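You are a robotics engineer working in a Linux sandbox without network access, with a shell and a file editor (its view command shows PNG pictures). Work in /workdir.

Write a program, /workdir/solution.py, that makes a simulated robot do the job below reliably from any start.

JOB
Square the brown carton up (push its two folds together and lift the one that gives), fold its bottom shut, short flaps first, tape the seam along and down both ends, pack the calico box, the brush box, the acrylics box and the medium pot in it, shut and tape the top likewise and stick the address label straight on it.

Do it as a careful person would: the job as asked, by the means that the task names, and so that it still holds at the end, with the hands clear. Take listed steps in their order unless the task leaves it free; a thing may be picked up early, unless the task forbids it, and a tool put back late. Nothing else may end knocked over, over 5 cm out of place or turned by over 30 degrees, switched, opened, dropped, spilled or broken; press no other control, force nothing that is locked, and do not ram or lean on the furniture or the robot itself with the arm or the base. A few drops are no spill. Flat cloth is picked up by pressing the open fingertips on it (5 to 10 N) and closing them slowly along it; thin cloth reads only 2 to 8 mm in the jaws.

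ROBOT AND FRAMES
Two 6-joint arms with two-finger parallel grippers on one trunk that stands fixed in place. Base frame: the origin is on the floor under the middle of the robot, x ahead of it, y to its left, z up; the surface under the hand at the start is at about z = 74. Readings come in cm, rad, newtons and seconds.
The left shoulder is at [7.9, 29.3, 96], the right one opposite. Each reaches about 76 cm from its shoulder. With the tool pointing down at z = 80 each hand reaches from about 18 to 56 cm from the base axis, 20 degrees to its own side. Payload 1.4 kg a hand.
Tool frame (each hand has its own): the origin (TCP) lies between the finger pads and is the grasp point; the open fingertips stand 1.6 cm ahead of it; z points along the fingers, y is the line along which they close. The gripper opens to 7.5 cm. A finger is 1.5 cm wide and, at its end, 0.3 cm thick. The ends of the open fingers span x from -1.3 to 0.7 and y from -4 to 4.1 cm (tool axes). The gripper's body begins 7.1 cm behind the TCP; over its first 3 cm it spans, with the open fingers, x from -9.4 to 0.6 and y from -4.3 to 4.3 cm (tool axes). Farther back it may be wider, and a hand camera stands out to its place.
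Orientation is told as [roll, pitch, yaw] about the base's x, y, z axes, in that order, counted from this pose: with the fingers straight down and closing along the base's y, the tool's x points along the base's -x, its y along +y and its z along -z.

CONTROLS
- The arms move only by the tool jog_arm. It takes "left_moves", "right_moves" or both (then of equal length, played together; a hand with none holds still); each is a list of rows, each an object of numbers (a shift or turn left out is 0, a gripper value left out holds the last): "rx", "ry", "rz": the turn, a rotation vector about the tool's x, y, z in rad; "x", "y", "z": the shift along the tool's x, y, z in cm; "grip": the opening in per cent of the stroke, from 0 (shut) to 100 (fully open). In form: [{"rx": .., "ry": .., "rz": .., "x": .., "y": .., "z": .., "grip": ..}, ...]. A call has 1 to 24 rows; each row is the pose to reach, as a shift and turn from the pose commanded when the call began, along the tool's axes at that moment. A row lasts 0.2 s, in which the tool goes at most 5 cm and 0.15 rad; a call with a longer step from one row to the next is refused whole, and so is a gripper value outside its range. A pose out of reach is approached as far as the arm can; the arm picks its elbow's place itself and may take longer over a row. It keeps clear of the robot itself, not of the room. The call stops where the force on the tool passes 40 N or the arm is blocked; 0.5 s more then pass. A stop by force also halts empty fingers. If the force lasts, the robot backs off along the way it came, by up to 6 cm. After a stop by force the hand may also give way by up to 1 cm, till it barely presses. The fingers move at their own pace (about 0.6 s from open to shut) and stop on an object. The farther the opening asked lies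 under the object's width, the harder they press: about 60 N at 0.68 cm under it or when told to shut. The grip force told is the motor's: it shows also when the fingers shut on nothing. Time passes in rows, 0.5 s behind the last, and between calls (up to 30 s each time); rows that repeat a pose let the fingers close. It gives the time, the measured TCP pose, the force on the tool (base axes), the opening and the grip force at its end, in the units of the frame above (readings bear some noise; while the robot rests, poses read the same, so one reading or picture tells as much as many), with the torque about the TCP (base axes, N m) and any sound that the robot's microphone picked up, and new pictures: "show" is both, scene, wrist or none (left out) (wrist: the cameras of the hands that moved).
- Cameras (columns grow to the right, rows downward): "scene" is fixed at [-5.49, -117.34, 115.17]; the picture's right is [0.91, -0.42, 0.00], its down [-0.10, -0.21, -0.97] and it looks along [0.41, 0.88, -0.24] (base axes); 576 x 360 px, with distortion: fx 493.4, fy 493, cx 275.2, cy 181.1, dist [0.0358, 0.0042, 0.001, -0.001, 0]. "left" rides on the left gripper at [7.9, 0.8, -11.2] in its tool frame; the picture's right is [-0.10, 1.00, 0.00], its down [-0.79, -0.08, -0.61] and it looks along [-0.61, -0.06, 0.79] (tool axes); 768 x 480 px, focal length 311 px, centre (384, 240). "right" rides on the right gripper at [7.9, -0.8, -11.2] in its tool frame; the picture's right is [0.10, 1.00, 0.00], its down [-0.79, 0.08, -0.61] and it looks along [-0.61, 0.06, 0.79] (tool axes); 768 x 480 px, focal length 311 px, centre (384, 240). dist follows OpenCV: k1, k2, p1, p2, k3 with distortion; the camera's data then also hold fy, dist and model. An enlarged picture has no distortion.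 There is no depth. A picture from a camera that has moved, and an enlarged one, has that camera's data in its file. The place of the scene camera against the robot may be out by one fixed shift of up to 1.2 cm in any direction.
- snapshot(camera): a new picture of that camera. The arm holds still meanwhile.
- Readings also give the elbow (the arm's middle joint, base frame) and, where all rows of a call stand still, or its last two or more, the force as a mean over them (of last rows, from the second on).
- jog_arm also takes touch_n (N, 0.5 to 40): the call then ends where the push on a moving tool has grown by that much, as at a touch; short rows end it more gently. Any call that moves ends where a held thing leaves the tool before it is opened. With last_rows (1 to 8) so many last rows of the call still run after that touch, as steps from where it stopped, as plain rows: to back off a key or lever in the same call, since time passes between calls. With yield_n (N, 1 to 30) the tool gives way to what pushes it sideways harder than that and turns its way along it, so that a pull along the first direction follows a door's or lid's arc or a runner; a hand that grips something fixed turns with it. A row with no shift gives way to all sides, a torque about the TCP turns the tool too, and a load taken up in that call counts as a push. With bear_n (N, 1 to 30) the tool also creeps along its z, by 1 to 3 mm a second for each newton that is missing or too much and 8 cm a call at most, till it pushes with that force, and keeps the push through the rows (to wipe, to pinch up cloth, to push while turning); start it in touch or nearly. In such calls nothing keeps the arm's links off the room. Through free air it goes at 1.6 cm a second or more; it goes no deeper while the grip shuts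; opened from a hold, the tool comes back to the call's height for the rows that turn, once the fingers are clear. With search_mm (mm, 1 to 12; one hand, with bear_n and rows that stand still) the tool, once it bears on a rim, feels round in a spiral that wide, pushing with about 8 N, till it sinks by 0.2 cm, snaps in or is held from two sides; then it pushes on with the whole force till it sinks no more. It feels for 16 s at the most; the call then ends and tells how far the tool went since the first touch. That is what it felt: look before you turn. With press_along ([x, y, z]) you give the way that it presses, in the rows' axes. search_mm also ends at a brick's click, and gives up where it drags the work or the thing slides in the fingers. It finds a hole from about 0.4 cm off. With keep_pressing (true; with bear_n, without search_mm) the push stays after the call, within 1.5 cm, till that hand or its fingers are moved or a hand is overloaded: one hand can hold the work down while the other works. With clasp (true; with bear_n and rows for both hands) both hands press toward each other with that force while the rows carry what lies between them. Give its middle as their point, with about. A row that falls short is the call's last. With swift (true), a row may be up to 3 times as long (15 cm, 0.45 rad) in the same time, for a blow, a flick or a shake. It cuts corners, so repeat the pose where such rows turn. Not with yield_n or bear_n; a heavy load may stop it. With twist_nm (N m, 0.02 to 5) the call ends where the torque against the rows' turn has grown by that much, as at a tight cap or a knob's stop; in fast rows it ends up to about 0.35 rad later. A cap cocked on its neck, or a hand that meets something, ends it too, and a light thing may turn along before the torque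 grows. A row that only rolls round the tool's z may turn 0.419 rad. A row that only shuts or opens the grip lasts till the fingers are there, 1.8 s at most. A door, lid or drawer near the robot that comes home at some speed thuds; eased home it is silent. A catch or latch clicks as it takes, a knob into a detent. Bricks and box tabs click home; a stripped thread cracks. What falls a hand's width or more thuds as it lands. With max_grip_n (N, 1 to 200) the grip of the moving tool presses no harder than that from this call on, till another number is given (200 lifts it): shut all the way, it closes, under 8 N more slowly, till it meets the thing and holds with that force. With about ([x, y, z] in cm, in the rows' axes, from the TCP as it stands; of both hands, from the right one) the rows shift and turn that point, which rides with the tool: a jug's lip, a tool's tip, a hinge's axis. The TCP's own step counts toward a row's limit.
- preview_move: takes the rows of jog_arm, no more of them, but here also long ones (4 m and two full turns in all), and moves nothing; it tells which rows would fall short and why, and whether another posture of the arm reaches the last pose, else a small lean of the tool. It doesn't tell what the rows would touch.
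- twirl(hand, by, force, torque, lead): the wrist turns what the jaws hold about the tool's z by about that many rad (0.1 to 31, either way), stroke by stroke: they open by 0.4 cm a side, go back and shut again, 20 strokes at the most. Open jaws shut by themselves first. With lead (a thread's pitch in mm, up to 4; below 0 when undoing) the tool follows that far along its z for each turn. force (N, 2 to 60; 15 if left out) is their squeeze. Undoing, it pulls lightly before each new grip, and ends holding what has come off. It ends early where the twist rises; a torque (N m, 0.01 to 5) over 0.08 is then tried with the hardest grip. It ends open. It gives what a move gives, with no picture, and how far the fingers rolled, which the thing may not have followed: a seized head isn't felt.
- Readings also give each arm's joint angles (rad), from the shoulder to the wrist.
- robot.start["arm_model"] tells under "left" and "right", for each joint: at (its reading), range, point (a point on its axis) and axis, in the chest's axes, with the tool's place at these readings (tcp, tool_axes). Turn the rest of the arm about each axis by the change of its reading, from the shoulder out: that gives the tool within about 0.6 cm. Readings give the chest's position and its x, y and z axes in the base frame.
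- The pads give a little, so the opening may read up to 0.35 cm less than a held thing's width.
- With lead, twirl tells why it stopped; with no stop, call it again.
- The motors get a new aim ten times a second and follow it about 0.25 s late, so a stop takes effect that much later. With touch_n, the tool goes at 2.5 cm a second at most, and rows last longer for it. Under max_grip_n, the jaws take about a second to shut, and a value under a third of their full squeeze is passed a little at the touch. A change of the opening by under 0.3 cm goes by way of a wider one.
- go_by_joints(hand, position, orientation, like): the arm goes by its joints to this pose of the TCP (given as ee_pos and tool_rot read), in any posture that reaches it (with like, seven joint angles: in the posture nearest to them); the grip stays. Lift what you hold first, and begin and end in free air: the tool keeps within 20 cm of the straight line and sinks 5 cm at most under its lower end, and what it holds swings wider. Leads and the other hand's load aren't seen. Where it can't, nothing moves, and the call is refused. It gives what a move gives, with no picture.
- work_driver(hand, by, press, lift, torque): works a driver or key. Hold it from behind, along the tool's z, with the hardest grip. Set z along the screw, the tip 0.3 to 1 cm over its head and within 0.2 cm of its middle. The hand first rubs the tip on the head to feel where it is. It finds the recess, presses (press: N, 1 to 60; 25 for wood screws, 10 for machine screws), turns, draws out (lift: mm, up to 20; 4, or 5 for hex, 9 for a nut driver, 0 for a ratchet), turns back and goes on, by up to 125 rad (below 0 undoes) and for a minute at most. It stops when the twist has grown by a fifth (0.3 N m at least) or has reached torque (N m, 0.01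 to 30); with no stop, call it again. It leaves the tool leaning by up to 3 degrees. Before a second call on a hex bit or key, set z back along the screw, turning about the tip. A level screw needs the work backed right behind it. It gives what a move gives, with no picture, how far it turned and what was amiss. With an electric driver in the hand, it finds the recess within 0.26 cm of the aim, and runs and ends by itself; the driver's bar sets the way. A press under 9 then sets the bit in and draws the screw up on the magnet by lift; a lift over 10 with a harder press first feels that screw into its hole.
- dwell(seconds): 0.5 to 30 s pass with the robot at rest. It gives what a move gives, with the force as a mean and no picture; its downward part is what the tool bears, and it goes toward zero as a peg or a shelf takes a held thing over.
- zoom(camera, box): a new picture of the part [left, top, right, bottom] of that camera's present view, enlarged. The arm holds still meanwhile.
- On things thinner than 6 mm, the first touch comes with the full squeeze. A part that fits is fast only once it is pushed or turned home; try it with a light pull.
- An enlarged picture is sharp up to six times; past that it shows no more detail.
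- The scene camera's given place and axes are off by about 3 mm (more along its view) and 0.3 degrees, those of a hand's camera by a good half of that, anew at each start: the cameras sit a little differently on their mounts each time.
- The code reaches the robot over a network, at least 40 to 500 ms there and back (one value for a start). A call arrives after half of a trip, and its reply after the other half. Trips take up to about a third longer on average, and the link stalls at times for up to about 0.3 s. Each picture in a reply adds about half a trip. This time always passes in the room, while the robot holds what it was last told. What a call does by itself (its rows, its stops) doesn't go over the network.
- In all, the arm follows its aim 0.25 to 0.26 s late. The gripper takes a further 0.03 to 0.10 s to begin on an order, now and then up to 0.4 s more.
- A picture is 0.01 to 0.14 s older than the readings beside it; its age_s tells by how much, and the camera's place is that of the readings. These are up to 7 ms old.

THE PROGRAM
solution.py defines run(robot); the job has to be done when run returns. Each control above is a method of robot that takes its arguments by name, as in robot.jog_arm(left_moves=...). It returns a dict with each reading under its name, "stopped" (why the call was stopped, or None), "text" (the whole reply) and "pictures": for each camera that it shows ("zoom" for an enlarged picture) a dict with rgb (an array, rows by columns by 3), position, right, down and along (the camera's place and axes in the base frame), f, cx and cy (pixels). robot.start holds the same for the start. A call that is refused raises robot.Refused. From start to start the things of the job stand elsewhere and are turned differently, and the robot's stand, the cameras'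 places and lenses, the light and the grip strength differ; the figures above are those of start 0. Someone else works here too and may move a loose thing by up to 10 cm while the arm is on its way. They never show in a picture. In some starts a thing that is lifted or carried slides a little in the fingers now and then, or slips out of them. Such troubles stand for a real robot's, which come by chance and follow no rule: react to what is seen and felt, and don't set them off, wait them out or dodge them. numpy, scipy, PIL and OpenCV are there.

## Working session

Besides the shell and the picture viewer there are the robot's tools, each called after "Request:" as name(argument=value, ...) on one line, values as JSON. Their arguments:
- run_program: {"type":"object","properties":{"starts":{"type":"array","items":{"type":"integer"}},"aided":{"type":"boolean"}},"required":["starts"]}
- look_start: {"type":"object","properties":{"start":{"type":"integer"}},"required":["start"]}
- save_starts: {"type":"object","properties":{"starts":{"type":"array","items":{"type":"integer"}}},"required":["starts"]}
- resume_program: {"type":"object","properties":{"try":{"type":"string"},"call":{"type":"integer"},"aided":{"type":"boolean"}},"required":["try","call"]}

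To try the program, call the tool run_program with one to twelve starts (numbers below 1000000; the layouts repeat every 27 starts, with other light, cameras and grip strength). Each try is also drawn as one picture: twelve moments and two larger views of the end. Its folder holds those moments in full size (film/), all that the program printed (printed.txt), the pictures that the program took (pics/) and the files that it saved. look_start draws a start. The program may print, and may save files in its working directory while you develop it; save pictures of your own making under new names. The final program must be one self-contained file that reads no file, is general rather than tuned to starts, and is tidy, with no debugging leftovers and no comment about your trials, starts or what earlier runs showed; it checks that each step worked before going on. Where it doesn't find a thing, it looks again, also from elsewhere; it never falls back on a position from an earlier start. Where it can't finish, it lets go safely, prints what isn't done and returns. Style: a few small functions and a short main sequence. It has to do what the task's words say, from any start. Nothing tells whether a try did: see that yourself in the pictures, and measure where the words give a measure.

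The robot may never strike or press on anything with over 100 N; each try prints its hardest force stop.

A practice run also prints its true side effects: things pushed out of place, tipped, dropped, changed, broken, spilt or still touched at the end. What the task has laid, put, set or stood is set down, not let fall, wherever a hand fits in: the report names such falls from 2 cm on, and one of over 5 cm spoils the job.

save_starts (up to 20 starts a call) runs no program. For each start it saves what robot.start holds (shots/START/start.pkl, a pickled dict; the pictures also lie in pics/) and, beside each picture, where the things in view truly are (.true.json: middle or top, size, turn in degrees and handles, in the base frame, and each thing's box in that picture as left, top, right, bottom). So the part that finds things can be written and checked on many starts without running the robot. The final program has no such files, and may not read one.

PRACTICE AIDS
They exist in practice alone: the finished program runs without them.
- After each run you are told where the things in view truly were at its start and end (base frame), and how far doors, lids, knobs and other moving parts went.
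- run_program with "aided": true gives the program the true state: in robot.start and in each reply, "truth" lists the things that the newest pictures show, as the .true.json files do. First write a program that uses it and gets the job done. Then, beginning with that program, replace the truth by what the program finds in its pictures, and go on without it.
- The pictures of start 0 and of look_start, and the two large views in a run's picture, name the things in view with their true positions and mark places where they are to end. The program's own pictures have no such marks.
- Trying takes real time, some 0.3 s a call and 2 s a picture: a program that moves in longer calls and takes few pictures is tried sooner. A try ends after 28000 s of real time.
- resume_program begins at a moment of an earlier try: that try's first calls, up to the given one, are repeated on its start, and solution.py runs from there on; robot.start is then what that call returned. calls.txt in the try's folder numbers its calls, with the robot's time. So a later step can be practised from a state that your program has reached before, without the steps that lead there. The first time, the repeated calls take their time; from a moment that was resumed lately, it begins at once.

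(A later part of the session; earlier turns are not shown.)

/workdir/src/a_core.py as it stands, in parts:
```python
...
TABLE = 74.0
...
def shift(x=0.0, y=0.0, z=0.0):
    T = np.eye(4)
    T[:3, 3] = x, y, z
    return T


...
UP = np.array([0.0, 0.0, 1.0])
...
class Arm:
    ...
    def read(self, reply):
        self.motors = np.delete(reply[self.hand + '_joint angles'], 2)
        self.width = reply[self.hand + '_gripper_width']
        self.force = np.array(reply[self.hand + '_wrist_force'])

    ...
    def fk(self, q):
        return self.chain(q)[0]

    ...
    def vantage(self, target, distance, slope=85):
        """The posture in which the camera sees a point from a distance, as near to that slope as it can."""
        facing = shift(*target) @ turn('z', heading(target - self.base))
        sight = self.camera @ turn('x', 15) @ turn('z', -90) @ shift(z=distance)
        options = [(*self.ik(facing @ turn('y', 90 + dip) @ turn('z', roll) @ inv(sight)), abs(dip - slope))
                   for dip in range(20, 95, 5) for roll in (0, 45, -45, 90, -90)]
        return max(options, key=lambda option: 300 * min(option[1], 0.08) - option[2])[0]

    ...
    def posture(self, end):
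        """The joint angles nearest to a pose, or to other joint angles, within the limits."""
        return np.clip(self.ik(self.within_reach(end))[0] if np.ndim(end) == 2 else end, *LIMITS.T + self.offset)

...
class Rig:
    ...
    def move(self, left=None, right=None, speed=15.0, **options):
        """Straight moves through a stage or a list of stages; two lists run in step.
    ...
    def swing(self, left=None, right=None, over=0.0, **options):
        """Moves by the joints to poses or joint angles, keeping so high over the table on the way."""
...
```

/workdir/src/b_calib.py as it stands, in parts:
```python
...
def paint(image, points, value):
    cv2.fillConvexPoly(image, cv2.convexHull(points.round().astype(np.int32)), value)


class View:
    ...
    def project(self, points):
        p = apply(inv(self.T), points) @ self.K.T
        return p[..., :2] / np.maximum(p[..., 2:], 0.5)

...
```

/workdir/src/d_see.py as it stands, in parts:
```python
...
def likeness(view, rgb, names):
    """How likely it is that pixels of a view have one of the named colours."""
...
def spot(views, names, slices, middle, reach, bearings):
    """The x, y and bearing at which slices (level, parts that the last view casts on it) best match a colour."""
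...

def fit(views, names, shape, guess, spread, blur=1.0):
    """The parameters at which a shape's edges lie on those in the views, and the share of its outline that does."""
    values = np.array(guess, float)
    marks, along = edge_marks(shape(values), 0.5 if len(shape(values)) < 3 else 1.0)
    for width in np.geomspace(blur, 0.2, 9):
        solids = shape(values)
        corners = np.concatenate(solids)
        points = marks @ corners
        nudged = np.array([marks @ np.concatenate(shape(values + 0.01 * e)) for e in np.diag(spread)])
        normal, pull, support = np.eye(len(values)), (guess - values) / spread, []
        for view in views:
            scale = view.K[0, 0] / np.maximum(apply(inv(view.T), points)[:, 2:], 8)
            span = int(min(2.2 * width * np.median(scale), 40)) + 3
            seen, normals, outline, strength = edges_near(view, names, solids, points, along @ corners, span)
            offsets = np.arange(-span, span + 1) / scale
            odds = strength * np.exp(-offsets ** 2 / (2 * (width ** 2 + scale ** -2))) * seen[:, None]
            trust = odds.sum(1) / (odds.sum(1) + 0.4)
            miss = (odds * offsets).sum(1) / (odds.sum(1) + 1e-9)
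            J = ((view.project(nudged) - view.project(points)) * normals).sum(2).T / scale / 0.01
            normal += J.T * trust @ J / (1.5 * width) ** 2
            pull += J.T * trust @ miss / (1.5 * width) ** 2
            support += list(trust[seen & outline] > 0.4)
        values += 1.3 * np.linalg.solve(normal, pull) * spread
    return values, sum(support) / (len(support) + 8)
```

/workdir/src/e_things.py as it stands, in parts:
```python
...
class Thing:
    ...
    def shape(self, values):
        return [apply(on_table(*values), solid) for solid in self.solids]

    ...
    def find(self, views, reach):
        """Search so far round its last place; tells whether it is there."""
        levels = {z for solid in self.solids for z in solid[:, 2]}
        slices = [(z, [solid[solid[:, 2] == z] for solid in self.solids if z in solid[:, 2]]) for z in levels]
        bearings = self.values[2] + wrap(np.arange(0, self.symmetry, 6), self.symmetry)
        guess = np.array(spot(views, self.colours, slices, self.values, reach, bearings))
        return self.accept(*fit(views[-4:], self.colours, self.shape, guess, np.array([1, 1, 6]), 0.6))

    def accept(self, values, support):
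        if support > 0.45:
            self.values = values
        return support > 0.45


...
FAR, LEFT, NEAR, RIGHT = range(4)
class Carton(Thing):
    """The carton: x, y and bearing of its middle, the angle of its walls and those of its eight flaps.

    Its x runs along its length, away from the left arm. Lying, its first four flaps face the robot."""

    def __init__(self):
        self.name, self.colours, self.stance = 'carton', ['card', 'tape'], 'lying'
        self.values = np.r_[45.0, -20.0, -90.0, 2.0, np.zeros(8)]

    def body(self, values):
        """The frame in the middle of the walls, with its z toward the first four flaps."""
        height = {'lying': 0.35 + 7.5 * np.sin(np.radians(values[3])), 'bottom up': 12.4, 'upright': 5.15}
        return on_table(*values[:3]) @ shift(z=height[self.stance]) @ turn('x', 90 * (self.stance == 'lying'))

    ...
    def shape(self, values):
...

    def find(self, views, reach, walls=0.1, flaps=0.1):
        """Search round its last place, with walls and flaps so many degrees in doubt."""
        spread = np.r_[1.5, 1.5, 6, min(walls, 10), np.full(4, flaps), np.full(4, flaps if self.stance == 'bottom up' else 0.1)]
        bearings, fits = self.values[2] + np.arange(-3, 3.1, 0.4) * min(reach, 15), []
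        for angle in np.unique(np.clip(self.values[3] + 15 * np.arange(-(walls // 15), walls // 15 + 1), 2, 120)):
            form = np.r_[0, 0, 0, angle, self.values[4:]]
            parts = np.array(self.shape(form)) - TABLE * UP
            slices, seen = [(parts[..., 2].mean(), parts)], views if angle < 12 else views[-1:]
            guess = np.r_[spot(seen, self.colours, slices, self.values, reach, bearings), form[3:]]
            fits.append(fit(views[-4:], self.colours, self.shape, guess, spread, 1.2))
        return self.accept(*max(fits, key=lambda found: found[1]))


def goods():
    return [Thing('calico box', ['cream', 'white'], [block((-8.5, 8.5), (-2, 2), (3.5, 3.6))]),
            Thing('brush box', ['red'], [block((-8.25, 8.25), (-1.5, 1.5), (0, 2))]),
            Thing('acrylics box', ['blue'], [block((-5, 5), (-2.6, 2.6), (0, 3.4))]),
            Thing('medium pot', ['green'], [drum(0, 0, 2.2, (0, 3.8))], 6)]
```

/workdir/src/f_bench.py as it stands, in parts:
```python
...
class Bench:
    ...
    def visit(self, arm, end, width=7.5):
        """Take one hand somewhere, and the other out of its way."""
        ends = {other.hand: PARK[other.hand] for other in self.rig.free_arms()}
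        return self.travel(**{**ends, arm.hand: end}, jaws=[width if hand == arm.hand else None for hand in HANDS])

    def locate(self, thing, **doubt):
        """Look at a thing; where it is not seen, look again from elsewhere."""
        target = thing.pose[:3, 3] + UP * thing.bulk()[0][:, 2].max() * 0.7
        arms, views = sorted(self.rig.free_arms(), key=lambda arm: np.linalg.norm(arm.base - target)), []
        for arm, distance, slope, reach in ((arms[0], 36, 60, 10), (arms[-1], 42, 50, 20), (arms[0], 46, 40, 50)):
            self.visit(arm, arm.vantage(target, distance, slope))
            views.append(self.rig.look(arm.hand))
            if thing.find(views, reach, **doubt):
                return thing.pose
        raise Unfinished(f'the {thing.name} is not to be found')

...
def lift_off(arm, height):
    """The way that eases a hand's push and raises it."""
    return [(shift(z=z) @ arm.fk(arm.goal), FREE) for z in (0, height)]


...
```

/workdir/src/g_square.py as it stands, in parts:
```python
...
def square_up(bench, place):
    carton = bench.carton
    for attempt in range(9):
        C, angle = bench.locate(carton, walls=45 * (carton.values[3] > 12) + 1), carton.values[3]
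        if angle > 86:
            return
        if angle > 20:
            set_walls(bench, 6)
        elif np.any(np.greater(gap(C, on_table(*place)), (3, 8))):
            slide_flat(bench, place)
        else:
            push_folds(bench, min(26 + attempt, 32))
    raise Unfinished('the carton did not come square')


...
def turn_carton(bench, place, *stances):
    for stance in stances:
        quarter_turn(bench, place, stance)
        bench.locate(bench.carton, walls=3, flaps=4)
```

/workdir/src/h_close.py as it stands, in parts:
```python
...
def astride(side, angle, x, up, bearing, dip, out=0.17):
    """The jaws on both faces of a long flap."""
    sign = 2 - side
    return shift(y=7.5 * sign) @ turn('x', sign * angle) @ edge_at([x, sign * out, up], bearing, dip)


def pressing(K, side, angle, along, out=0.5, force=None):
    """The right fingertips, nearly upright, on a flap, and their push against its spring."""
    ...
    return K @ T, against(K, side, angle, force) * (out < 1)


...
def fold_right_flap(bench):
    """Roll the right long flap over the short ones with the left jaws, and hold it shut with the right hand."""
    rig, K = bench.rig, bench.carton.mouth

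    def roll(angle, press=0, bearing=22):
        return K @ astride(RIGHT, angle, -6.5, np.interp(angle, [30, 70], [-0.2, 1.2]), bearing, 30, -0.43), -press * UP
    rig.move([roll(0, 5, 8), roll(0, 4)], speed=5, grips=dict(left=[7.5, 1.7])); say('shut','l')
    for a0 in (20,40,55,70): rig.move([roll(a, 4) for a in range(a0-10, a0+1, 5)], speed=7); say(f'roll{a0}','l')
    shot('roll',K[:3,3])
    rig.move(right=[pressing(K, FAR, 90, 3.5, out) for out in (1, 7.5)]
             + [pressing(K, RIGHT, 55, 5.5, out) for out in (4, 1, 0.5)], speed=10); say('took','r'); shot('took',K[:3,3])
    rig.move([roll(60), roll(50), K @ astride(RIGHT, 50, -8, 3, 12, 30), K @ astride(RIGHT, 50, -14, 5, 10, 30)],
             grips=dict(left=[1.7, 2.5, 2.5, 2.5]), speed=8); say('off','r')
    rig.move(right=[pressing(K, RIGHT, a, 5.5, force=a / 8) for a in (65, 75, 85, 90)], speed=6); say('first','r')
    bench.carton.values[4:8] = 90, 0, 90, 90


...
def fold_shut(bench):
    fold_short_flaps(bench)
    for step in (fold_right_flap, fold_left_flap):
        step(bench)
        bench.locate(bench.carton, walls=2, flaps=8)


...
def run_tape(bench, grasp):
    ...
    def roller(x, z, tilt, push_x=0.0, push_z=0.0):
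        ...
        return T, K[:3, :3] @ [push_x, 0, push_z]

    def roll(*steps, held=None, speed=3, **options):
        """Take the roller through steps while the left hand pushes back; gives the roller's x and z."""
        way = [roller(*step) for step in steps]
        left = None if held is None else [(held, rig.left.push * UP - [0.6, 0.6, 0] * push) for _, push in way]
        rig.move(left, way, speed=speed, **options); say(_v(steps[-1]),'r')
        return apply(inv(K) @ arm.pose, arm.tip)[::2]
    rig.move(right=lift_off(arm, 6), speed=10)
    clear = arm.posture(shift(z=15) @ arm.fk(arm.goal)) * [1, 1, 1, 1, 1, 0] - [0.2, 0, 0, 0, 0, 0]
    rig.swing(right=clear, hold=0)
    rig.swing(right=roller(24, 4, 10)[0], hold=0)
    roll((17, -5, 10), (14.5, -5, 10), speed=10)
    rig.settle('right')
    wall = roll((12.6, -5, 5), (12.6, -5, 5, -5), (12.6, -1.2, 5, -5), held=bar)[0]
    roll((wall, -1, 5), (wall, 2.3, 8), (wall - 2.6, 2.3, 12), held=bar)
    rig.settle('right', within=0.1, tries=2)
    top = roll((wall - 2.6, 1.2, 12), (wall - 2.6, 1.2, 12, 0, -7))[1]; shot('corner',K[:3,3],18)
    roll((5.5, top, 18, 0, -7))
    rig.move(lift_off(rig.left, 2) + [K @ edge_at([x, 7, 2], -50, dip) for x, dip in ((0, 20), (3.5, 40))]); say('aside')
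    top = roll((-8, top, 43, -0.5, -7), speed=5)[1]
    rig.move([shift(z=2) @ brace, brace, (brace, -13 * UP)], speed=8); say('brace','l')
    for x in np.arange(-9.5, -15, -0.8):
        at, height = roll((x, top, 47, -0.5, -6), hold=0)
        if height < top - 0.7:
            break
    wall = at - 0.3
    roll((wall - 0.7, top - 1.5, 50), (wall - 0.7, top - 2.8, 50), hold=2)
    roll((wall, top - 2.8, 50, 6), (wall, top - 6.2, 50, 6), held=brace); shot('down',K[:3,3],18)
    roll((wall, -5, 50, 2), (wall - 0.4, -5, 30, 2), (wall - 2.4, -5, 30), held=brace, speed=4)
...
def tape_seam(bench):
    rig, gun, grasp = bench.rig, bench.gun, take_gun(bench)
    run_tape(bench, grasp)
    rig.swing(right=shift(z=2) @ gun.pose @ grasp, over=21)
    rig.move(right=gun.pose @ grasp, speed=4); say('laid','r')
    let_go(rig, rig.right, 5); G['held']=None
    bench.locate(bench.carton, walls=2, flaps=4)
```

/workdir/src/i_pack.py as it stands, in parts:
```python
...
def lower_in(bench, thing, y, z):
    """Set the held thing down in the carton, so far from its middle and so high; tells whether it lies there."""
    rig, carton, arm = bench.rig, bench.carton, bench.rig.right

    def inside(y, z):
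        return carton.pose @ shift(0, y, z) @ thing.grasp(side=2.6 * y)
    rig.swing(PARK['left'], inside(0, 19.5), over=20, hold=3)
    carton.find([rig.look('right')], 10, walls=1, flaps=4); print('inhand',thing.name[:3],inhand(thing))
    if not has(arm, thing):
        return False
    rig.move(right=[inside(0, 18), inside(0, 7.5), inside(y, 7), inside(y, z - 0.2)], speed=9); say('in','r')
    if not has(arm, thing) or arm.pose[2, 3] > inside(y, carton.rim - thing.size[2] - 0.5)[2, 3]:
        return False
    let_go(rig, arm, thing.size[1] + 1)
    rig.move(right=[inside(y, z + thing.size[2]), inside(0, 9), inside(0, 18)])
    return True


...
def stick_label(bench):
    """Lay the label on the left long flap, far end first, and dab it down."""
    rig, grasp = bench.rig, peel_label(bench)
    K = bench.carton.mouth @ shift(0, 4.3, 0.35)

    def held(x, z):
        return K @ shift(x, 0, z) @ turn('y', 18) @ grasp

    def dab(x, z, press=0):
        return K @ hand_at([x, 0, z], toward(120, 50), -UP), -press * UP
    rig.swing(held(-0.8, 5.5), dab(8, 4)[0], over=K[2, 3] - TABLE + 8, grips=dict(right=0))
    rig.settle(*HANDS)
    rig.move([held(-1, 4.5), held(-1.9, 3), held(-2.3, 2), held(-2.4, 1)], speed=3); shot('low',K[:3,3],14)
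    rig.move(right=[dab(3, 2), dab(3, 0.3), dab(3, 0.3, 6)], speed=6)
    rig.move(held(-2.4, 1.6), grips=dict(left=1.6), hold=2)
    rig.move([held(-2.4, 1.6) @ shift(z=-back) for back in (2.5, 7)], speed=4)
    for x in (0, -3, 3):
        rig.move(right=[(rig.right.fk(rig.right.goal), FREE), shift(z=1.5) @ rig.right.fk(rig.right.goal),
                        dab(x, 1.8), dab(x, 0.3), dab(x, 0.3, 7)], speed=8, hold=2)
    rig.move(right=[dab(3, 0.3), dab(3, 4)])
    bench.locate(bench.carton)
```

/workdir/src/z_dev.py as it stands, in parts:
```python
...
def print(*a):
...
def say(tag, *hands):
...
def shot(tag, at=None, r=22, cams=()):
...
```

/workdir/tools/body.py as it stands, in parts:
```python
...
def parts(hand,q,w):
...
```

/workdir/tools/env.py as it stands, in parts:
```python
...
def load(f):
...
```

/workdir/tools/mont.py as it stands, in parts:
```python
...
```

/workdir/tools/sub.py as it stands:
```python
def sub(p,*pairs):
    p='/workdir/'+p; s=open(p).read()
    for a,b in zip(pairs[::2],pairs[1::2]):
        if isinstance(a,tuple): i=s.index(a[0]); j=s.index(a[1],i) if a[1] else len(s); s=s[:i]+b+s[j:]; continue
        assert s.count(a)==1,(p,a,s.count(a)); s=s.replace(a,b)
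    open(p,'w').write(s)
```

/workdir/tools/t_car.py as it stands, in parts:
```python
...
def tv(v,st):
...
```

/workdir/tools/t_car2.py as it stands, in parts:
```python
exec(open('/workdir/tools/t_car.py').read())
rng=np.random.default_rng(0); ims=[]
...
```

View /workdir/tmp/a.png

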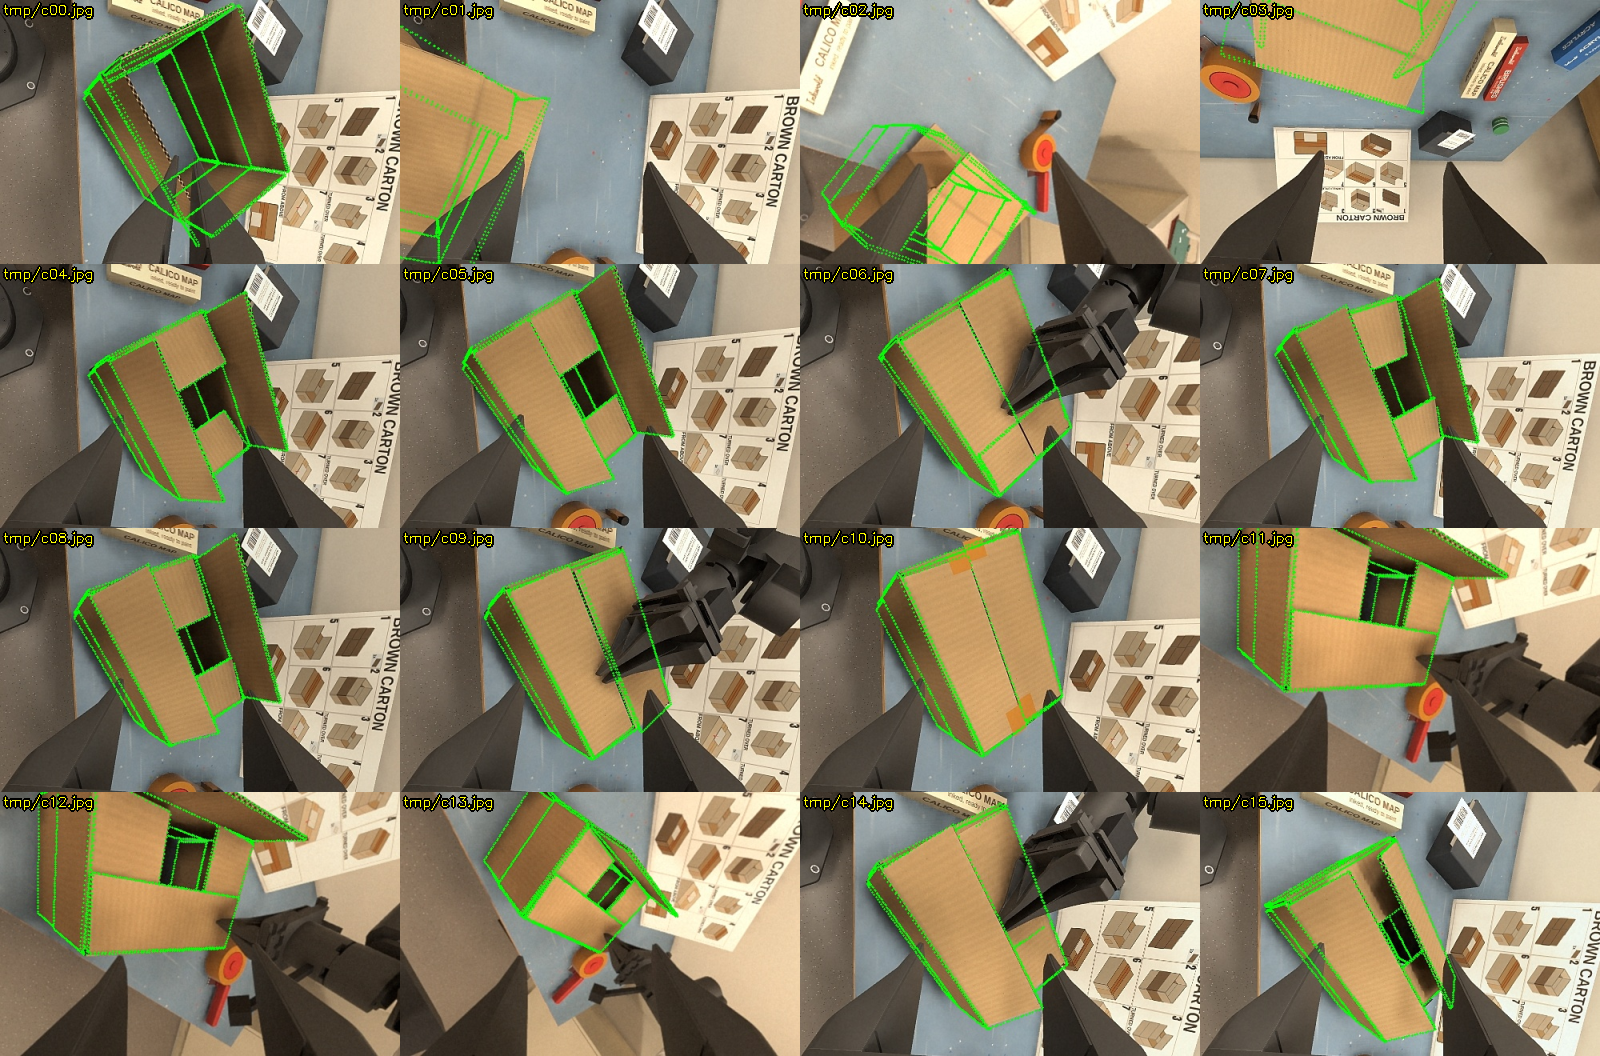

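```bash
cd /workdir && python3 tools/mont.py tmp/a.png 3 512 $(ls runs/068*/v/*_s.jpg) ; head -c 3000 runs/068_start0/out.txt | grep -v '!!' | head -24
```

```text
[87] short l d-.1,.4,-.2 F-0,0,-5 r d1.2,.4,.0 F-2,-0,-3 | C-.2,.3 y-0 t90 W88 F 64 0 96 -0
[88] far l d-.1,.3,-.3 F-1,0,-5 r d-.6,-.1,-.3 F2,-0,-3 | C-.2,.3 y-0 t90 W88 F 100 0 96 0
[89] shut l d0,-.3,-.1 F0,1,-4 | C-.3,.4 y1 t90 W87 F 100 0 98 -3
[91] roll20 l d.3,.1,.4 F9,-1,-11 | C-.1,.7 y1 t90 W88 F 100 0 95 7
[92] roll40 l d.1,.3,.2 F1,-1,-3 | C-.1,1.0 y-0 t90 W89 F 100 0 100 26
[93] roll55 l d-.2,.2,.1 F-7,2,4 | C-.3,1.3 y-2 t90 W89 F 100 0 103 40
[94] roll70 l d-.4,0,0 F-5,3,3 | C-.3,1.4 y-2 t90 W88 F 100 0 104 56
[96] took r d.7,.9,-.4 F-0,1,-1 | C-.3,2.0 y-1 t90 W88 F 86 0 104 57
[98] off r d-.2,1.8,.1 F1,0,-3 | C-1.3,3.5 y3 t90 W87 F 84 0 89 44
[99] first r d-.1,1.4,-.2 F1,-2,-10 | C-1.3,2.8 y3 t90 W87 F 90 -0 90 90
[102] find carton FAILED s0.21 46.1,-15.3,-42.3,90.9 90,0,90,90 err -1.0,-3.0,-2.9,3.5 87 F 90 -0 90 90
[104] find carton FAILED s0.23 46.1,-15.3,-42.3,90.9 90,0,90,90 err -1.0,-3.0,-3.1,3.5 87 F 90 -0 90 90
[106] find carton  s0.46 48.0,-11.7,-31.4,81.7 86,14,89,83 err 1.0,.6,8.0,-5.7 87 F 90 -0 90 90
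[109] pinch 0.36 l d-.1,-.5,-.5 F-4,1,2 | C-.4,-1.2 y-7 t90 W87 F 90 2 90 90
[110] 75 l d-.5,-.9,-.3 F3,1,0 r d1.2,.9,-.2 F-1,-1,-8 | C.2,-2.1 y-4 t90 W87 F 90 74 90 90
[113] pre | C.2,-1.9 y-4 t90 W87 F 90 39 90 90
[114] 90 l d-.1,.1,.3 F0,-1,-9 r d1.3,.8,-.2 F-1,-1,-8 | C.2,-2.1 y-5 t90 W87 F 90 90 90 90
[115] held l d-.2,.0,.2 F0,-1,-9 | C.2,-2.2 y-4 t90 W87 F 90 90 90 53
[117] find carton  s0.79 46.8,-13.6,-34.8,86.6 90,83,94,79 err -.3,.0,.9,-.8 87 F 90 90 90 53
== checkpoint fold at call 117, 275 s, real 114
[119] find tape g  s0.88 58.7,-47.3,42.2  err .3,.6,-.8 
[125] find tape g FAILED s0.39 58.7,-47.3,42.2  err .0,.8,.2 
[129] 14.5,-5.0,10.0 r d0,-.6,-.8 F-1,-0,2 | C.2,.1 y-1 t90 W87 F 90 90 90 53
[133] 12.6,-1.2,5.0,-5.0 r d.3,.3,1.2 F-5,1,-0 | C.2,.1 y-1 t90 W87 F 90 90 90 53
```

View /workdir/tmp/a.png

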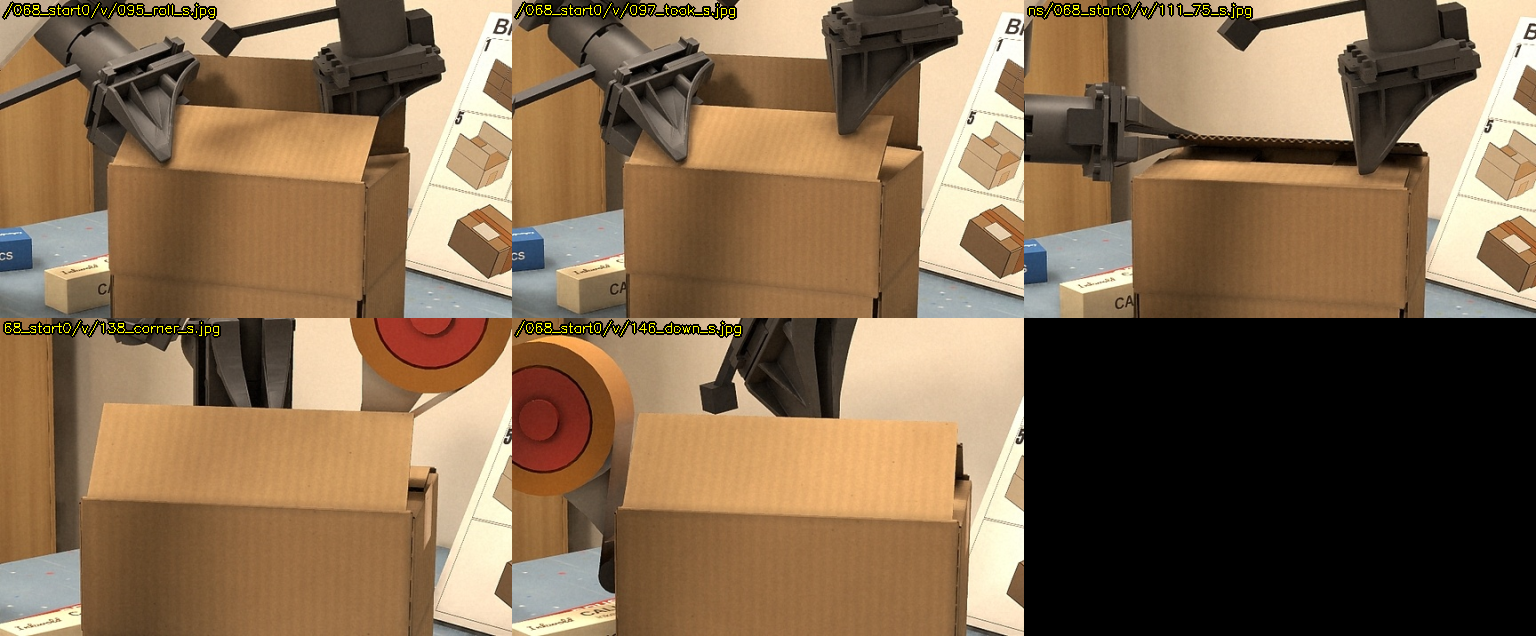

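```bash
cd /workdir && cat > tools/t_hyp.py <<'EOF'
exec(open('/workdir/tools/t_car.py').read())
src=open('/workdir/src/d_see.py').read(); src=src[src.index('def fit('):].replace("    return values, sum(support) / (len(support) + 8)","    return values, sum(support) / (len(support) + 8), trust[seen&outline], trust[seen&~outline]")
exec(src)
rng=np.random.default_rng(0)
FORMS=[(0,0,0,0),(45,0,45,0),(87,0,87,42),(90,0,90,90),(87,45,87,45),(90,45,90,90),(90,90,90,45),(90,90,90,90)]
def region(v,c,vals):
    m=np.zeros(v.free.shape,np.uint8)
    for s in c.shape(vals): paint(m,v.project(s),1)
    rim=cv2.dilate(m,np.ones((41,41)))-m; L=likeness(v,v.rgb.astype(float),c.colours); fr=v.free>0
    return L[(m>0)&fr].mean(),L[(rim>0)&fr].mean()
for f in sum([sorted(glob.glob(g)) for g in sys.argv[1:]],[]):
    v=load(f); st=v.info[2]; t=tv(v,st); c=Carton(); c.stance=st; c.values=v.info[1].copy(); c.values[:4]=t[:4]+rng.uniform(-1,1,4)*[4,4,8,2]
    print(f[5:8],f[-12:-9],t[4:].round(0)); R=[]
    for fm in FORMS:
        form=np.r_[0,0,0,c.values[3],fm,c.values[8:]]; parts=np.array(c.shape(form))-TABLE*UP
        g=np.r_[spot([v],c.colours,[(parts[...,2].mean(),parts)],c.values,10,c.values[2]+np.arange(-30,31,4)),form[3:]]
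        val,s,o,i=fit([v],c.colours,c.shape,g,np.r_[1.5,1.5,6,3,np.full(8,8)],1.5)
        R.append((s,fm,val,o.mean(),i.mean(),np.r_[o,i].mean(),*region(v,c,val)))
    for s,fm,val,*r in sorted(R,key=lambda r:-r[0])[:3]: print(f'    {s:.2f}',np.array(r),(val[:3]-t[:3]).round(1),val[4:8].round(0))
EOF
python3 tools/t_hyp.py 'runs/063*/v/073_fcar.pkl' 'runs/06[6-8]*/v/*fcar.pkl'
```

```text
063 073 [ 0.  0.  0. -0.]
    0.90 [0.69 0.38 0.49 0.93 0.09] [-0.4  0.1  0.1] [ 1.  1.  2. -0.]
    0.84 [0.64 0.31 0.43 0.88 0.15] [-0.7  0.3 -0.7] [45.  1. 38. -1.]
    0.78 [0.63 0.32 0.42 0.82 0.18] [-0.7  0.3 -0.2] [82.  1. 88. 42.]
066 105 [107.  -4.  78.  26.]
    0.91 [0.74 0.44 0.54 0.96 0.05] [-0.3  0.3  0.3] [100.  -3.  84.  26.]
    0.88 [0.72 0.37 0.47 0.96 0.05] [-0.2  0.3  0.3] [46. -3. 66. 25.]
    0.82 [0.66 0.35 0.46 0.95 0.05] [-0.2  0.3  0.1] [21. -3.  4. 25.]
066 113 [89. -4. 85. 49.]
    0.85 [0.67 0.46 0.55 0.96 0.08] [-0.3  0.1  0.4] [91. -2. 90. 47.]
    0.85 [0.7  0.46 0.54 0.97 0.11] [-0.3  0.   0.7] [91. -3. 89. 91.]
    0.74 [0.63 0.46 0.52 0.97 0.34] [-0.3 -0.   0.9] [91. 37. 95. 89.]
066 128 [90. 89. 90. 90.]
    0.81 [0.64 0.44 0.5  0.85 0.07] [-0.   0.1  0.5] [80. 55. 92. 34.]
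    0.81 [0.66 0.43 0.5  0.87 0.06] [-0.1  0.   0.5] [81. 55. 92. 91.]
    0.78 [0.63 0.5  0.55 0.87 0.06] [-0.1  0.1  0.4] [92. 92. 94. 92.]
067 099 [80. -0. 98. 30.]
    0.93 [0.76 0.42 0.53 0.97 0.04] [-0.2  0.1  0.6] [82.  1. 96. 30.]
    0.81 [0.68 0.4  0.48 0.97 0.07] [-0.3 -0.   0.9] [82.  0. 99. 96.]
    0.78 [0.68 0.47 0.55 0.97 0.27] [-0.3  0.1  0.7] [82. 43. 94. 30.]
067 107 [85. -2. 89. 48.]
    0.93 [0.75 0.45 0.56 0.97 0.06] [-0.2  0.2  0.4] [86. -0. 92. 46.]
    0.82 [0.68 0.44 0.52 0.97 0.08] [-0.2  0.1  0.6] [86. -1. 91. 82.]
    0.80 [0.68 0.48 0.56 0.96 0.29] [-0.2  0.1  0.6] [86. 40. 90. 47.]
067 120 [90. 88. 90. 90.]
    0.82 [0.68 0.4  0.49 0.85 0.06] [-0.2 -0.   0.7] [84. 51. 95. 91.]
    0.79 [0.63 0.39 0.47 0.83 0.06] [-0.1  0.   0.6] [86. 53. 90. 30.]
    0.75 [0.63 0.45 0.53 0.85 0.06] [-0.2  0.   0.6] [84. 90. 96. 91.]
067 161 [90. 90. 90. 90.]
    0.86 [0.7  0.51 0.6  0.97 0.06] [-0.1  0.2  0.1] [93. 91. 93. 91.]
    0.85 [0.69 0.43 0.52 0.97 0.06] [-0.1  0.1  0.3] [89. 49. 92. 91.]
    0.84 [0.69 0.49 0.58 0.94 0.06] [-0.1  0.2  0.1] [90. 92. 92. 29.]
068 102 [90. -0. 90. 90.]
    0.86 [0.7  0.51 0.58 0.97 0.11] [ 0.2 -0.5  1.1] [90. -2. 91. 95.]
    0.81 [0.65 0.46 0.54 0.95 0.12] [ 0.2 -0.5  1.1] [89. -3. 91. 47.]
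    0.75 [0.65 0.52 0.57 0.95 0.29] [ 0.2 -0.5  1.1] [89. 91. 90. 91.]
068 104 [90. -0. 90. 90.]
    0.85 [0.7  0.49 0.57 0.97 0.11] [ 0.2 -0.3  0.2] [88. -2. 89. 92.]
    0.76 [0.62 0.43 0.51 0.96 0.13] [ 0.2 -0.4  0.3] [88. -2. 90. 39.]
    0.76 [0.65 0.5  0.56 0.95 0.29] [ 0.1 -0.3  0. ] [89. 90. 89. 90.]
068 106 [90. -0. 90. 90.]
    0.85 [0.69 0.52 0.59 0.96 0.07] [ 0.6 -0.3  0.1] [89. -0. 90. 90.]
    0.83 [0.66 0.47 0.54 0.95 0.07] [ 0.6 -0.3  0.1] [89. -0. 90. 54.]
    0.80 [0.66 0.52 0.58 0.96 0.16] [ 0.5 -0.4 -0.1] [90. 92. 89. 91.]
068 117 [90. 90. 90. 53.]
    0.85 [0.66 0.42 0.5  0.88 0.07] [-0.2  0.1  0.9] [89. 53. 89. 50.]
    0.82 [0.64 0.44 0.5  0.9  0.09] [-0.2  0.   0.9] [92. 52. 92. 79.]
    0.81 [0.63 0.49 0.55 0.89 0.08] [-0.2  0.   0.9] [90. 93. 93. 51.]
068 157 [88. 52. 87. 44.]
    0.87 [0.71 0.46 0.55 0.92 0.03] [ 0.4  0.3 -0.5] [90. 90. 92. 43.]
    0.83 [0.69 0.44 0.51 0.91 0.03] [ 0.3  0.3 -0.4] [84. 53. 90. 43.]
    0.81 [0.68 0.46 0.53 0.92 0.08] [ 0.4  0.2 -0.5] [89. 89. 94. 88.]
```

```bash
cd /workdir && sed -n '/\[129\]/,$p' runs/068_start0/out.txt | cut -c1-170; python3 - <<'EOF'
import pickle
T=pickle.load(open('/workdir/runs/068_start0/v/157_fcar.pkl','rb'))['truth']
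for k,v in T.items():
    if 'tape' in k or 'label' in k or k=='brown carton': print(k,{a:b for a,b in v.items() if a not in('name','box')})
EOF
```

```text
[129] 14.5,-5.0,10.0 r d0,-.6,-.8 F-1,-0,2 | C.2,.1 y-1 t90 W87 F 90 90 90 53
   [133] !! heard: rip
[133] 12.6,-1.2,5.0,-5.0 r d.3,.3,1.2 F-5,1,-0 | C.2,.1 y-1 t90 W87 F 90 90 90 53
[134] 10.3,2.3,12.0 r d1.7,-.2,.3 F-1,-1,3 | C.2,.1 y-1 t90 W87 F 90 90 90 51
[137] 10.3,1.2,12.0,0.0,-7.0 r d-2.8,0,-.6 F-1,-1,-3 | C.2,.1 y-1 t90 W87 F 90 90 90 42
[139] 5.5,0.6,18.0,0.0,-7.0 r d-1.9,.2,.0 F-1,-0,-5 | C.2,.1 y-1 t90 W87 F 90 90 90 41
[140] aside | C.2,.2 y-1 t90 W87 F 90 90 90 41
   [141] !! heard: snap
[141] -8.0,0.6,43.0,-0.5,-7.0 r d-3.2,-.1,-2.1 F1,1,-7 | C1.0,.5 y-1 t90 W88 F 89 54 88 43
   [142] !! stopped in row 13 (left hand): the arm was blocked (hand on something outside); the commanded pose is now the measured one
[142] brace l d.0,.0,.0 F0,0,0 | C2.3,-2.4 y-0 t90 W88 F 90 81 89 44
[143] -9.5,-1.5,47.0,-0.5,-6.0 r d-3.8,-2.3,-6.1 F-2,-2,2 | C2.3,-2.4 y0 t90 W88 F 89 78 88 44
[144] -14.3,-4.3,50.0 r d-1.4,1.3,-.5 F-3,-3,0 | C2.3,-2.4 y0 t90 W88 F 89 76 88 44
[145] -13.6,-7.7,50.0,6.0 r d3.5,-1.5,1.1 F-2,-3,-1 | C2.1,-2.6 y0 t90 W89 F 88 63 87 44
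[147] -16.0,-5.0,30.0 r d-2.0,.4,-.4 F-1,-2,1 | C2.2,-2.6 y0 t90 W89 F 88 61 87 44
[150] 24.0,4.0,10.0 r d-2.5,.9,1.8 F1,1,-4 | t90 W89 F 88 52 87 44
[153] laid r d.0,2.1,1.3 F-1,-3,0 | t90 W89 F 88 52 ? 44
[157] find carton  s0.81 47.6,-16.8,-35.3,88.7 90,86,94,78 err .4,.3,-.4,-.3 89 F 88 52 87 44
== checkpoint tape at call 157, 371 s, real 230
end 157 calls 371 s real 230 cpu 5
brown carton {'centre': [42.7, -23.3, 86.4], 'size': [22.0, 9.6, 0.4], 'yaw': -35.0, 'tilt': 90, 'foot_top_z': [81.6, 91.2]}
address label {'centre': [61.5, 11.3, 81.5], 'size': [6.0, 9.0, 0.0], 'yaw': -99.0, 'tilt': 0, 'foot_top_z': [81.4, 81.6]}
```

```bash
cd /workdir && cat > tmp/e.py <<'EOF'
exec(open('tools/sub.py').read())
sub('src/e_things.py',('    def find(self, views, reach, walls','def goods'),'''    def find(self, views, reach, forms=()):
        """Search round its last place, as it was or in other forms (angles of the walls and upper flaps)."""
        spread = np.r_[1.5, 1.5, 6, np.repeat(self.DOUBT[self.stance], (1, 4, 4))]
        bearings, fits = self.values[2] + np.arange(-3, 3.1, 0.4) * min(reach, 15), []
        for form in (self.values[3:8], *forms):
            parts = np.array(self.shape(np.r_[0, 0, 0, form, self.values[8:]])) - TABLE * UP
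            place = spot(views if form[0] < 12 else views[-1:], self.colours, [(parts[..., 2].mean(), parts)],
                         self.values, reach, bearings)
            guess = np.r_[place, form, self.values[8:]]
            for blur in (1.8, 0.9):
                fits.append(fit(views[-4:], self.colours, self.shape, guess, spread, blur))
                guess[:3] = fits[-1][0][:3]
        return self.accept(*max(fits, key=lambda found: found[1]))


''','''Lying, its first four flaps face the robot."""
''','''Lying, its first four flaps face the robot."""
    DOUBT = {'lying': (8, 0.1, 0.1), 'bottom up': (3, 6, 3), 'upright': (2, 6, 0.1)}   # walls, upper and lower flaps
''')
sub('src/f_bench.py','def locate(self, thing, **doubt)','def locate(self, thing, *forms)','thing.find(views, reach, **doubt)','thing.find(views, reach, *forms)',
'''        for arm, distance, slope, reach in ((arms[0], 36, 60, 10), (arms[-1], 42, 50, 20), (arms[0], 46, 40, 50)):
            self.visit(arm, arm.vantage(target, distance, slope))
''','''        for k, (arm, reach) in enumerate(((arms[0], 10), (arms[-1], 20), (arms[0], 50))):
            back = k + 2 * (self.rig.right not in arms)
            self.visit(arm, arm.vantage(target, (36, 42, 46, 48, 46)[back], (60, 50, 40, 45, 30)[back]))
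''')
sub('src/g_square.py','''        C, angle = bench.locate(carton, walls=45 * (carton.values[3] > 12) + 1), carton.values[3]
''','''        C = bench.locate(carton, [(angle, 0, 0, 0, 0) for angle in (2, 25, 50, 75, 105) if attempt])
        angle = carton.values[3]
''','bench.locate(bench.carton, walls=3, flaps=4)','bench.locate(bench.carton)')
sub('src/i_pack.py',', 10, walls=1, flaps=4)',', 10)')
sub('src/h_close.py','bench.locate(bench.carton, walls=2, flaps=8)','bench.locate(bench.carton)','bench.locate(bench.carton, walls=2, flaps=4)','bench.locate(bench.carton)',
('    for a0 in (20,40','    rig.move(right=[pressing(K, RIGHT, a, 5.5, force'),'''    rig.move([roll(a, 4) for a in range(10, 71, 5)], speed=7); say('roll','l')
    rig.move(right=[pressing(K, FAR, 90, 3.5, out) for out in (1, 7.5)] + [pressing(K, RIGHT, 55, 5.5, 4)]
             + [(pressing(K, RIGHT, 58, 5.5)[0], press * UP) for press in (0, -5)], speed=10); say('took','r')
    rig.move([roll(58)] + [K @ astride(RIGHT, 56, x, 2.3, 15, 30, 0.3) for x in (-9, -14)], speed=8); say('off','r')
''',
('    rig.move(right=lift_off(arm, 6), speed=10)','    rig.move(lift_off(rig.left, 2)'),'''
    def roll_to(x, z, tilt, push_x=0.0, push_z=0.0, **options):
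        """Bring the roller to a place, taking the surface where it is met and making up for the arm's lag."""
        aim, pressed = np.array([x, z], float), np.abs([push_x, push_z]) > 1
        for _ in range(5):
            at = roll((*aim, tilt, push_x, push_z), **options)
            sunk, lag = (at - aim) * pressed, ((x, z) - at) * ~pressed
            if np.abs(sunk).max() < 0.25 and np.abs(lag).max() < 0.5:
                break
            aim += sunk if np.abs(sunk).max() > 0.25 else 0.7 * lag
        return at
    rig.move(right=lift_off(arm, 6), speed=10)
    clear = arm.posture(shift(z=15) @ arm.fk(arm.goal)) * [1, 1, 1, 1, 1, 0] - [0.2, 0, 0, 0, 0, 0]
    rig.swing(right=clear, hold=0)
    rig.swing(right=roller(24, 4, 10)[0], hold=0)
    roll((17, -5, 10), (14.5, -5, 8), speed=10, hold=0)
    roll((12.6, -5, 5), held=bar, hold=0)
    wall = roll_to(12.6, -5, 5, -5, held=bar)[0]
    roll_to(wall, -0.8, 5, -5, held=bar)
    roll((wall, -0.8, 5), (wall, 2.3, 8), held=bar, hold=0)
    roll_to(wall - 2.5, 2.1, 12)
    roll((wall - 2.5, 1.0, 12), hold=0)
    top = roll_to(wall - 2.5, 1.0, 12, 0, -7)[1]; shot('corner',K[:3,3],18)
    top = roll_to(5.5, top, 18, 0, -7)[1]
''',"    top = roll((-8, top, 43, -0.5, -7), speed=5)[1]\n","    for x, tilt in ((-1, 30), (-8, 43)):\n        top = roll_to(x, top, tilt, -0.5, -7, speed=5)[1]\n")
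EOF
python3 tmp/e.py; ./go tape runs/067_start0/ck_fold.pkl
```

```text
06:40:40
## dry resume
   roll_to>roll 137 LR 1.6 finA-groll @12/12
   roll_to>roll 138 LR 1.7 finA-groll @1/1
   lean run_tape:1280 left 0.0cm 10deg
   tape_seam>run_tape 139 LR 1.7 finA-groll @2/12
   roll_to>roll 140 LR 1.0 body-groll @6/11
   roll_to>roll 141 LR 0.9 body-gplate @1/1
   roll_to>roll 142 LR 0.9 body-gplate @1/1
   roll_to>roll 143 LR 0.8 body-gplate @1/1
   roll_to>roll 144 LR 0.8 body-gplate @1/1
   roll_to>roll 145 LR 0.9 body-groll @6/12
   lean run_tape:1283 left 0.0cm 9deg
   tape_seam>run_tape 150 LR 1.9 body-groll @2/12
   run_tape>roll 151 LR 2.4 body-gplate @2/6
   run_tape>roll 155 LR 2.4 elbow-ghandle @8/8; rK 2.4 motor-trunk @8/8
   lean roll:1254 left 0.0cm 7deg
   lean roll:1254 left 0.0cm 7deg
   run_tape>roll 157 LR 2.5 upper-ghandle @2/19
   lean run_tape:1292 left 0.0cm 4deg
   lean roll:1254 right 0.0cm 1deg
   tape_seam>let_go 164 rE -1.0 finA-tape 0 @1/1
   tape_seam>let_go 165 rE 1.5 finA-tape 0 @2/3
-- tape
end 168 calls 111 s real 2 cpu 2
```

Request:
resume_program(try="067_start0", call=120, aided=true)

```text
start 0: the program ran to its end; ended at 432 s after 66 calls; force stops 0; side effects: kit carton is still touched; picture: runs/069_start0/film.png
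truly, at the start (base frame, cm): brown carton middle [52.0, -15.9, 74.2], turned -97.0 degrees; calico box middle [40.8, 2.0, 75.8], turned 14.0 degrees; brown carton inside top [47.8, -15.3, 81.8], turned -97.0 degrees; brush box middle [42.7, 11.3, 75.0], turned 22.0 degrees; acrylics box middle [30.5, 20.4, 75.7], turned 176.0 degrees; medium pot middle [58.1, 25.1, 75.9], turned -75.0 degrees; address label middle [61.5, 11.3, 81.5], turned -99.0 degrees; brown carton front bottom flap middle [43.4, -14.8, 74.2], turned to 0.0 degrees (shut 90.0, open 0.0); brown carton back bottom flap middle [41.5, -29.6, 75.1], turned to 0.0 degrees (shut 90.0, open 0.0); brown carton left bottom flap middle [44.3, -11.3, 74.8], turned to 0.0 degrees (shut 90.0, open 0.0); brown carton right bottom flap middle [41.5, -33.2, 74.4], turned to -0.0 degrees (shut 90.0, open 0.0); brown carton back wall middle [50.1, -30.7, 75.1], turned to 178.0 degrees (shut 90.0, open 0.0); brown carton left wall middle [52.5, -12.4, 74.8], turned to 2.0 degrees (shut 90.0, open 0.0); brown carton right wall middle [49.7, -34.2, 74.4], turned to 2.0 degrees (shut 90.0, open 0.0); brown carton front top flap middle [60.6, -17.0, 74.2], turned to 0.0 degrees (shut 90.0, open 0.0); brown carton back top flap middle [58.7, -31.8, 75.1], turned to 0.0 degrees (shut 90.0, open 0.0)
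truly, at the end (base frame, cm): brown carton middle [20.9, 9.3, 85.8], turned -64.0 degrees; calico box middle [43.2, 12.3, 75.8], turned -37.0 degrees; brown carton inside top [27.7, 12.6, 90.4], turned -64.0 degrees; brush box middle [44.9, 17.7, 75.0], turned -22.0 degrees; medium pot middle [58.1, 25.1, 75.9], turned -75.0 degrees; address label middle [61.5, 11.3, 81.5], turned -99.0 degrees; brown carton back bottom flap middle [30.8, 14.8, 91.2], turned to 89.1 degrees (shut 90.0, open 0.0); brown carton back wall middle [34.5, 16.5, 86.5], turned to 87.8 degrees (shut 90.0, open 0.0); brown carton front bottom flap middle [24.2, 10.9, 90.8], turned to 89.5 degrees (shut 90.0, open 0.0); brown carton right bottom flap middle [30.6, 6.2, 90.6], turned to 89.7 degrees (shut 90.0, open 0.0); brown carton right wall middle [32.5, 2.9, 86.2], turned to 92.2 degrees (shut 90.0, open 0.0); used round brush middle [24.1, 53.8, 84.1], turned -45.0 degrees; used flat brush middle [25.1, 54.1, 84.6], turned -45.0 degrees; brown carton front top flap middle [21.3, 9.5, 77.2], turned to 1.0 degrees (shut 90.0, open 0.0); brown carton right top flap middle [32.9, 2.9, 78.0], turned to -1.5 degrees (shut 90.0, open 0.0)
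truly, parts that move: brown carton front bottom flap turns from 90 (shut) to 0 (open) degrees: 0 at the start, 0 to 90.3 on the way, 89.5 at the end; brown carton back bottom flap turns from 90 (shut) to 0 (open) degrees: 0 at the start, -1.5 to 89.7 on the way, 89.1 at the end; brown carton left bottom flap turns from 90 (shut) to 0 (open) degrees: 0 at the start, 0 to 143.1 on the way, 89.7 at the end; brown carton right bottom flap turns from 90 (shut) to 0 (open) degrees: -0 at the start, -0 to 95.8 on the way, 89.7 at the end; brown carton back wall turns from 90 (shut) to 0 (open) degrees: 178 at the start, 87.5 to 178 on the way, 87.8 at the end; brown carton left wall turns from 90 (shut) to 0 (open) degrees: 2 at the start, 2 to 92.5 on the way, 92.2 at the end; brown carton right wall turns from 90 (shut) to 0 (open) degrees: 2 at the start, 2 to 92.5 on the way, 92.2 at the end; brown carton front top flap turns from 90 (shut) to 0 (open) degrees: 0 at the start, -1.9 to 10.7 on the way, 1 at the end
```

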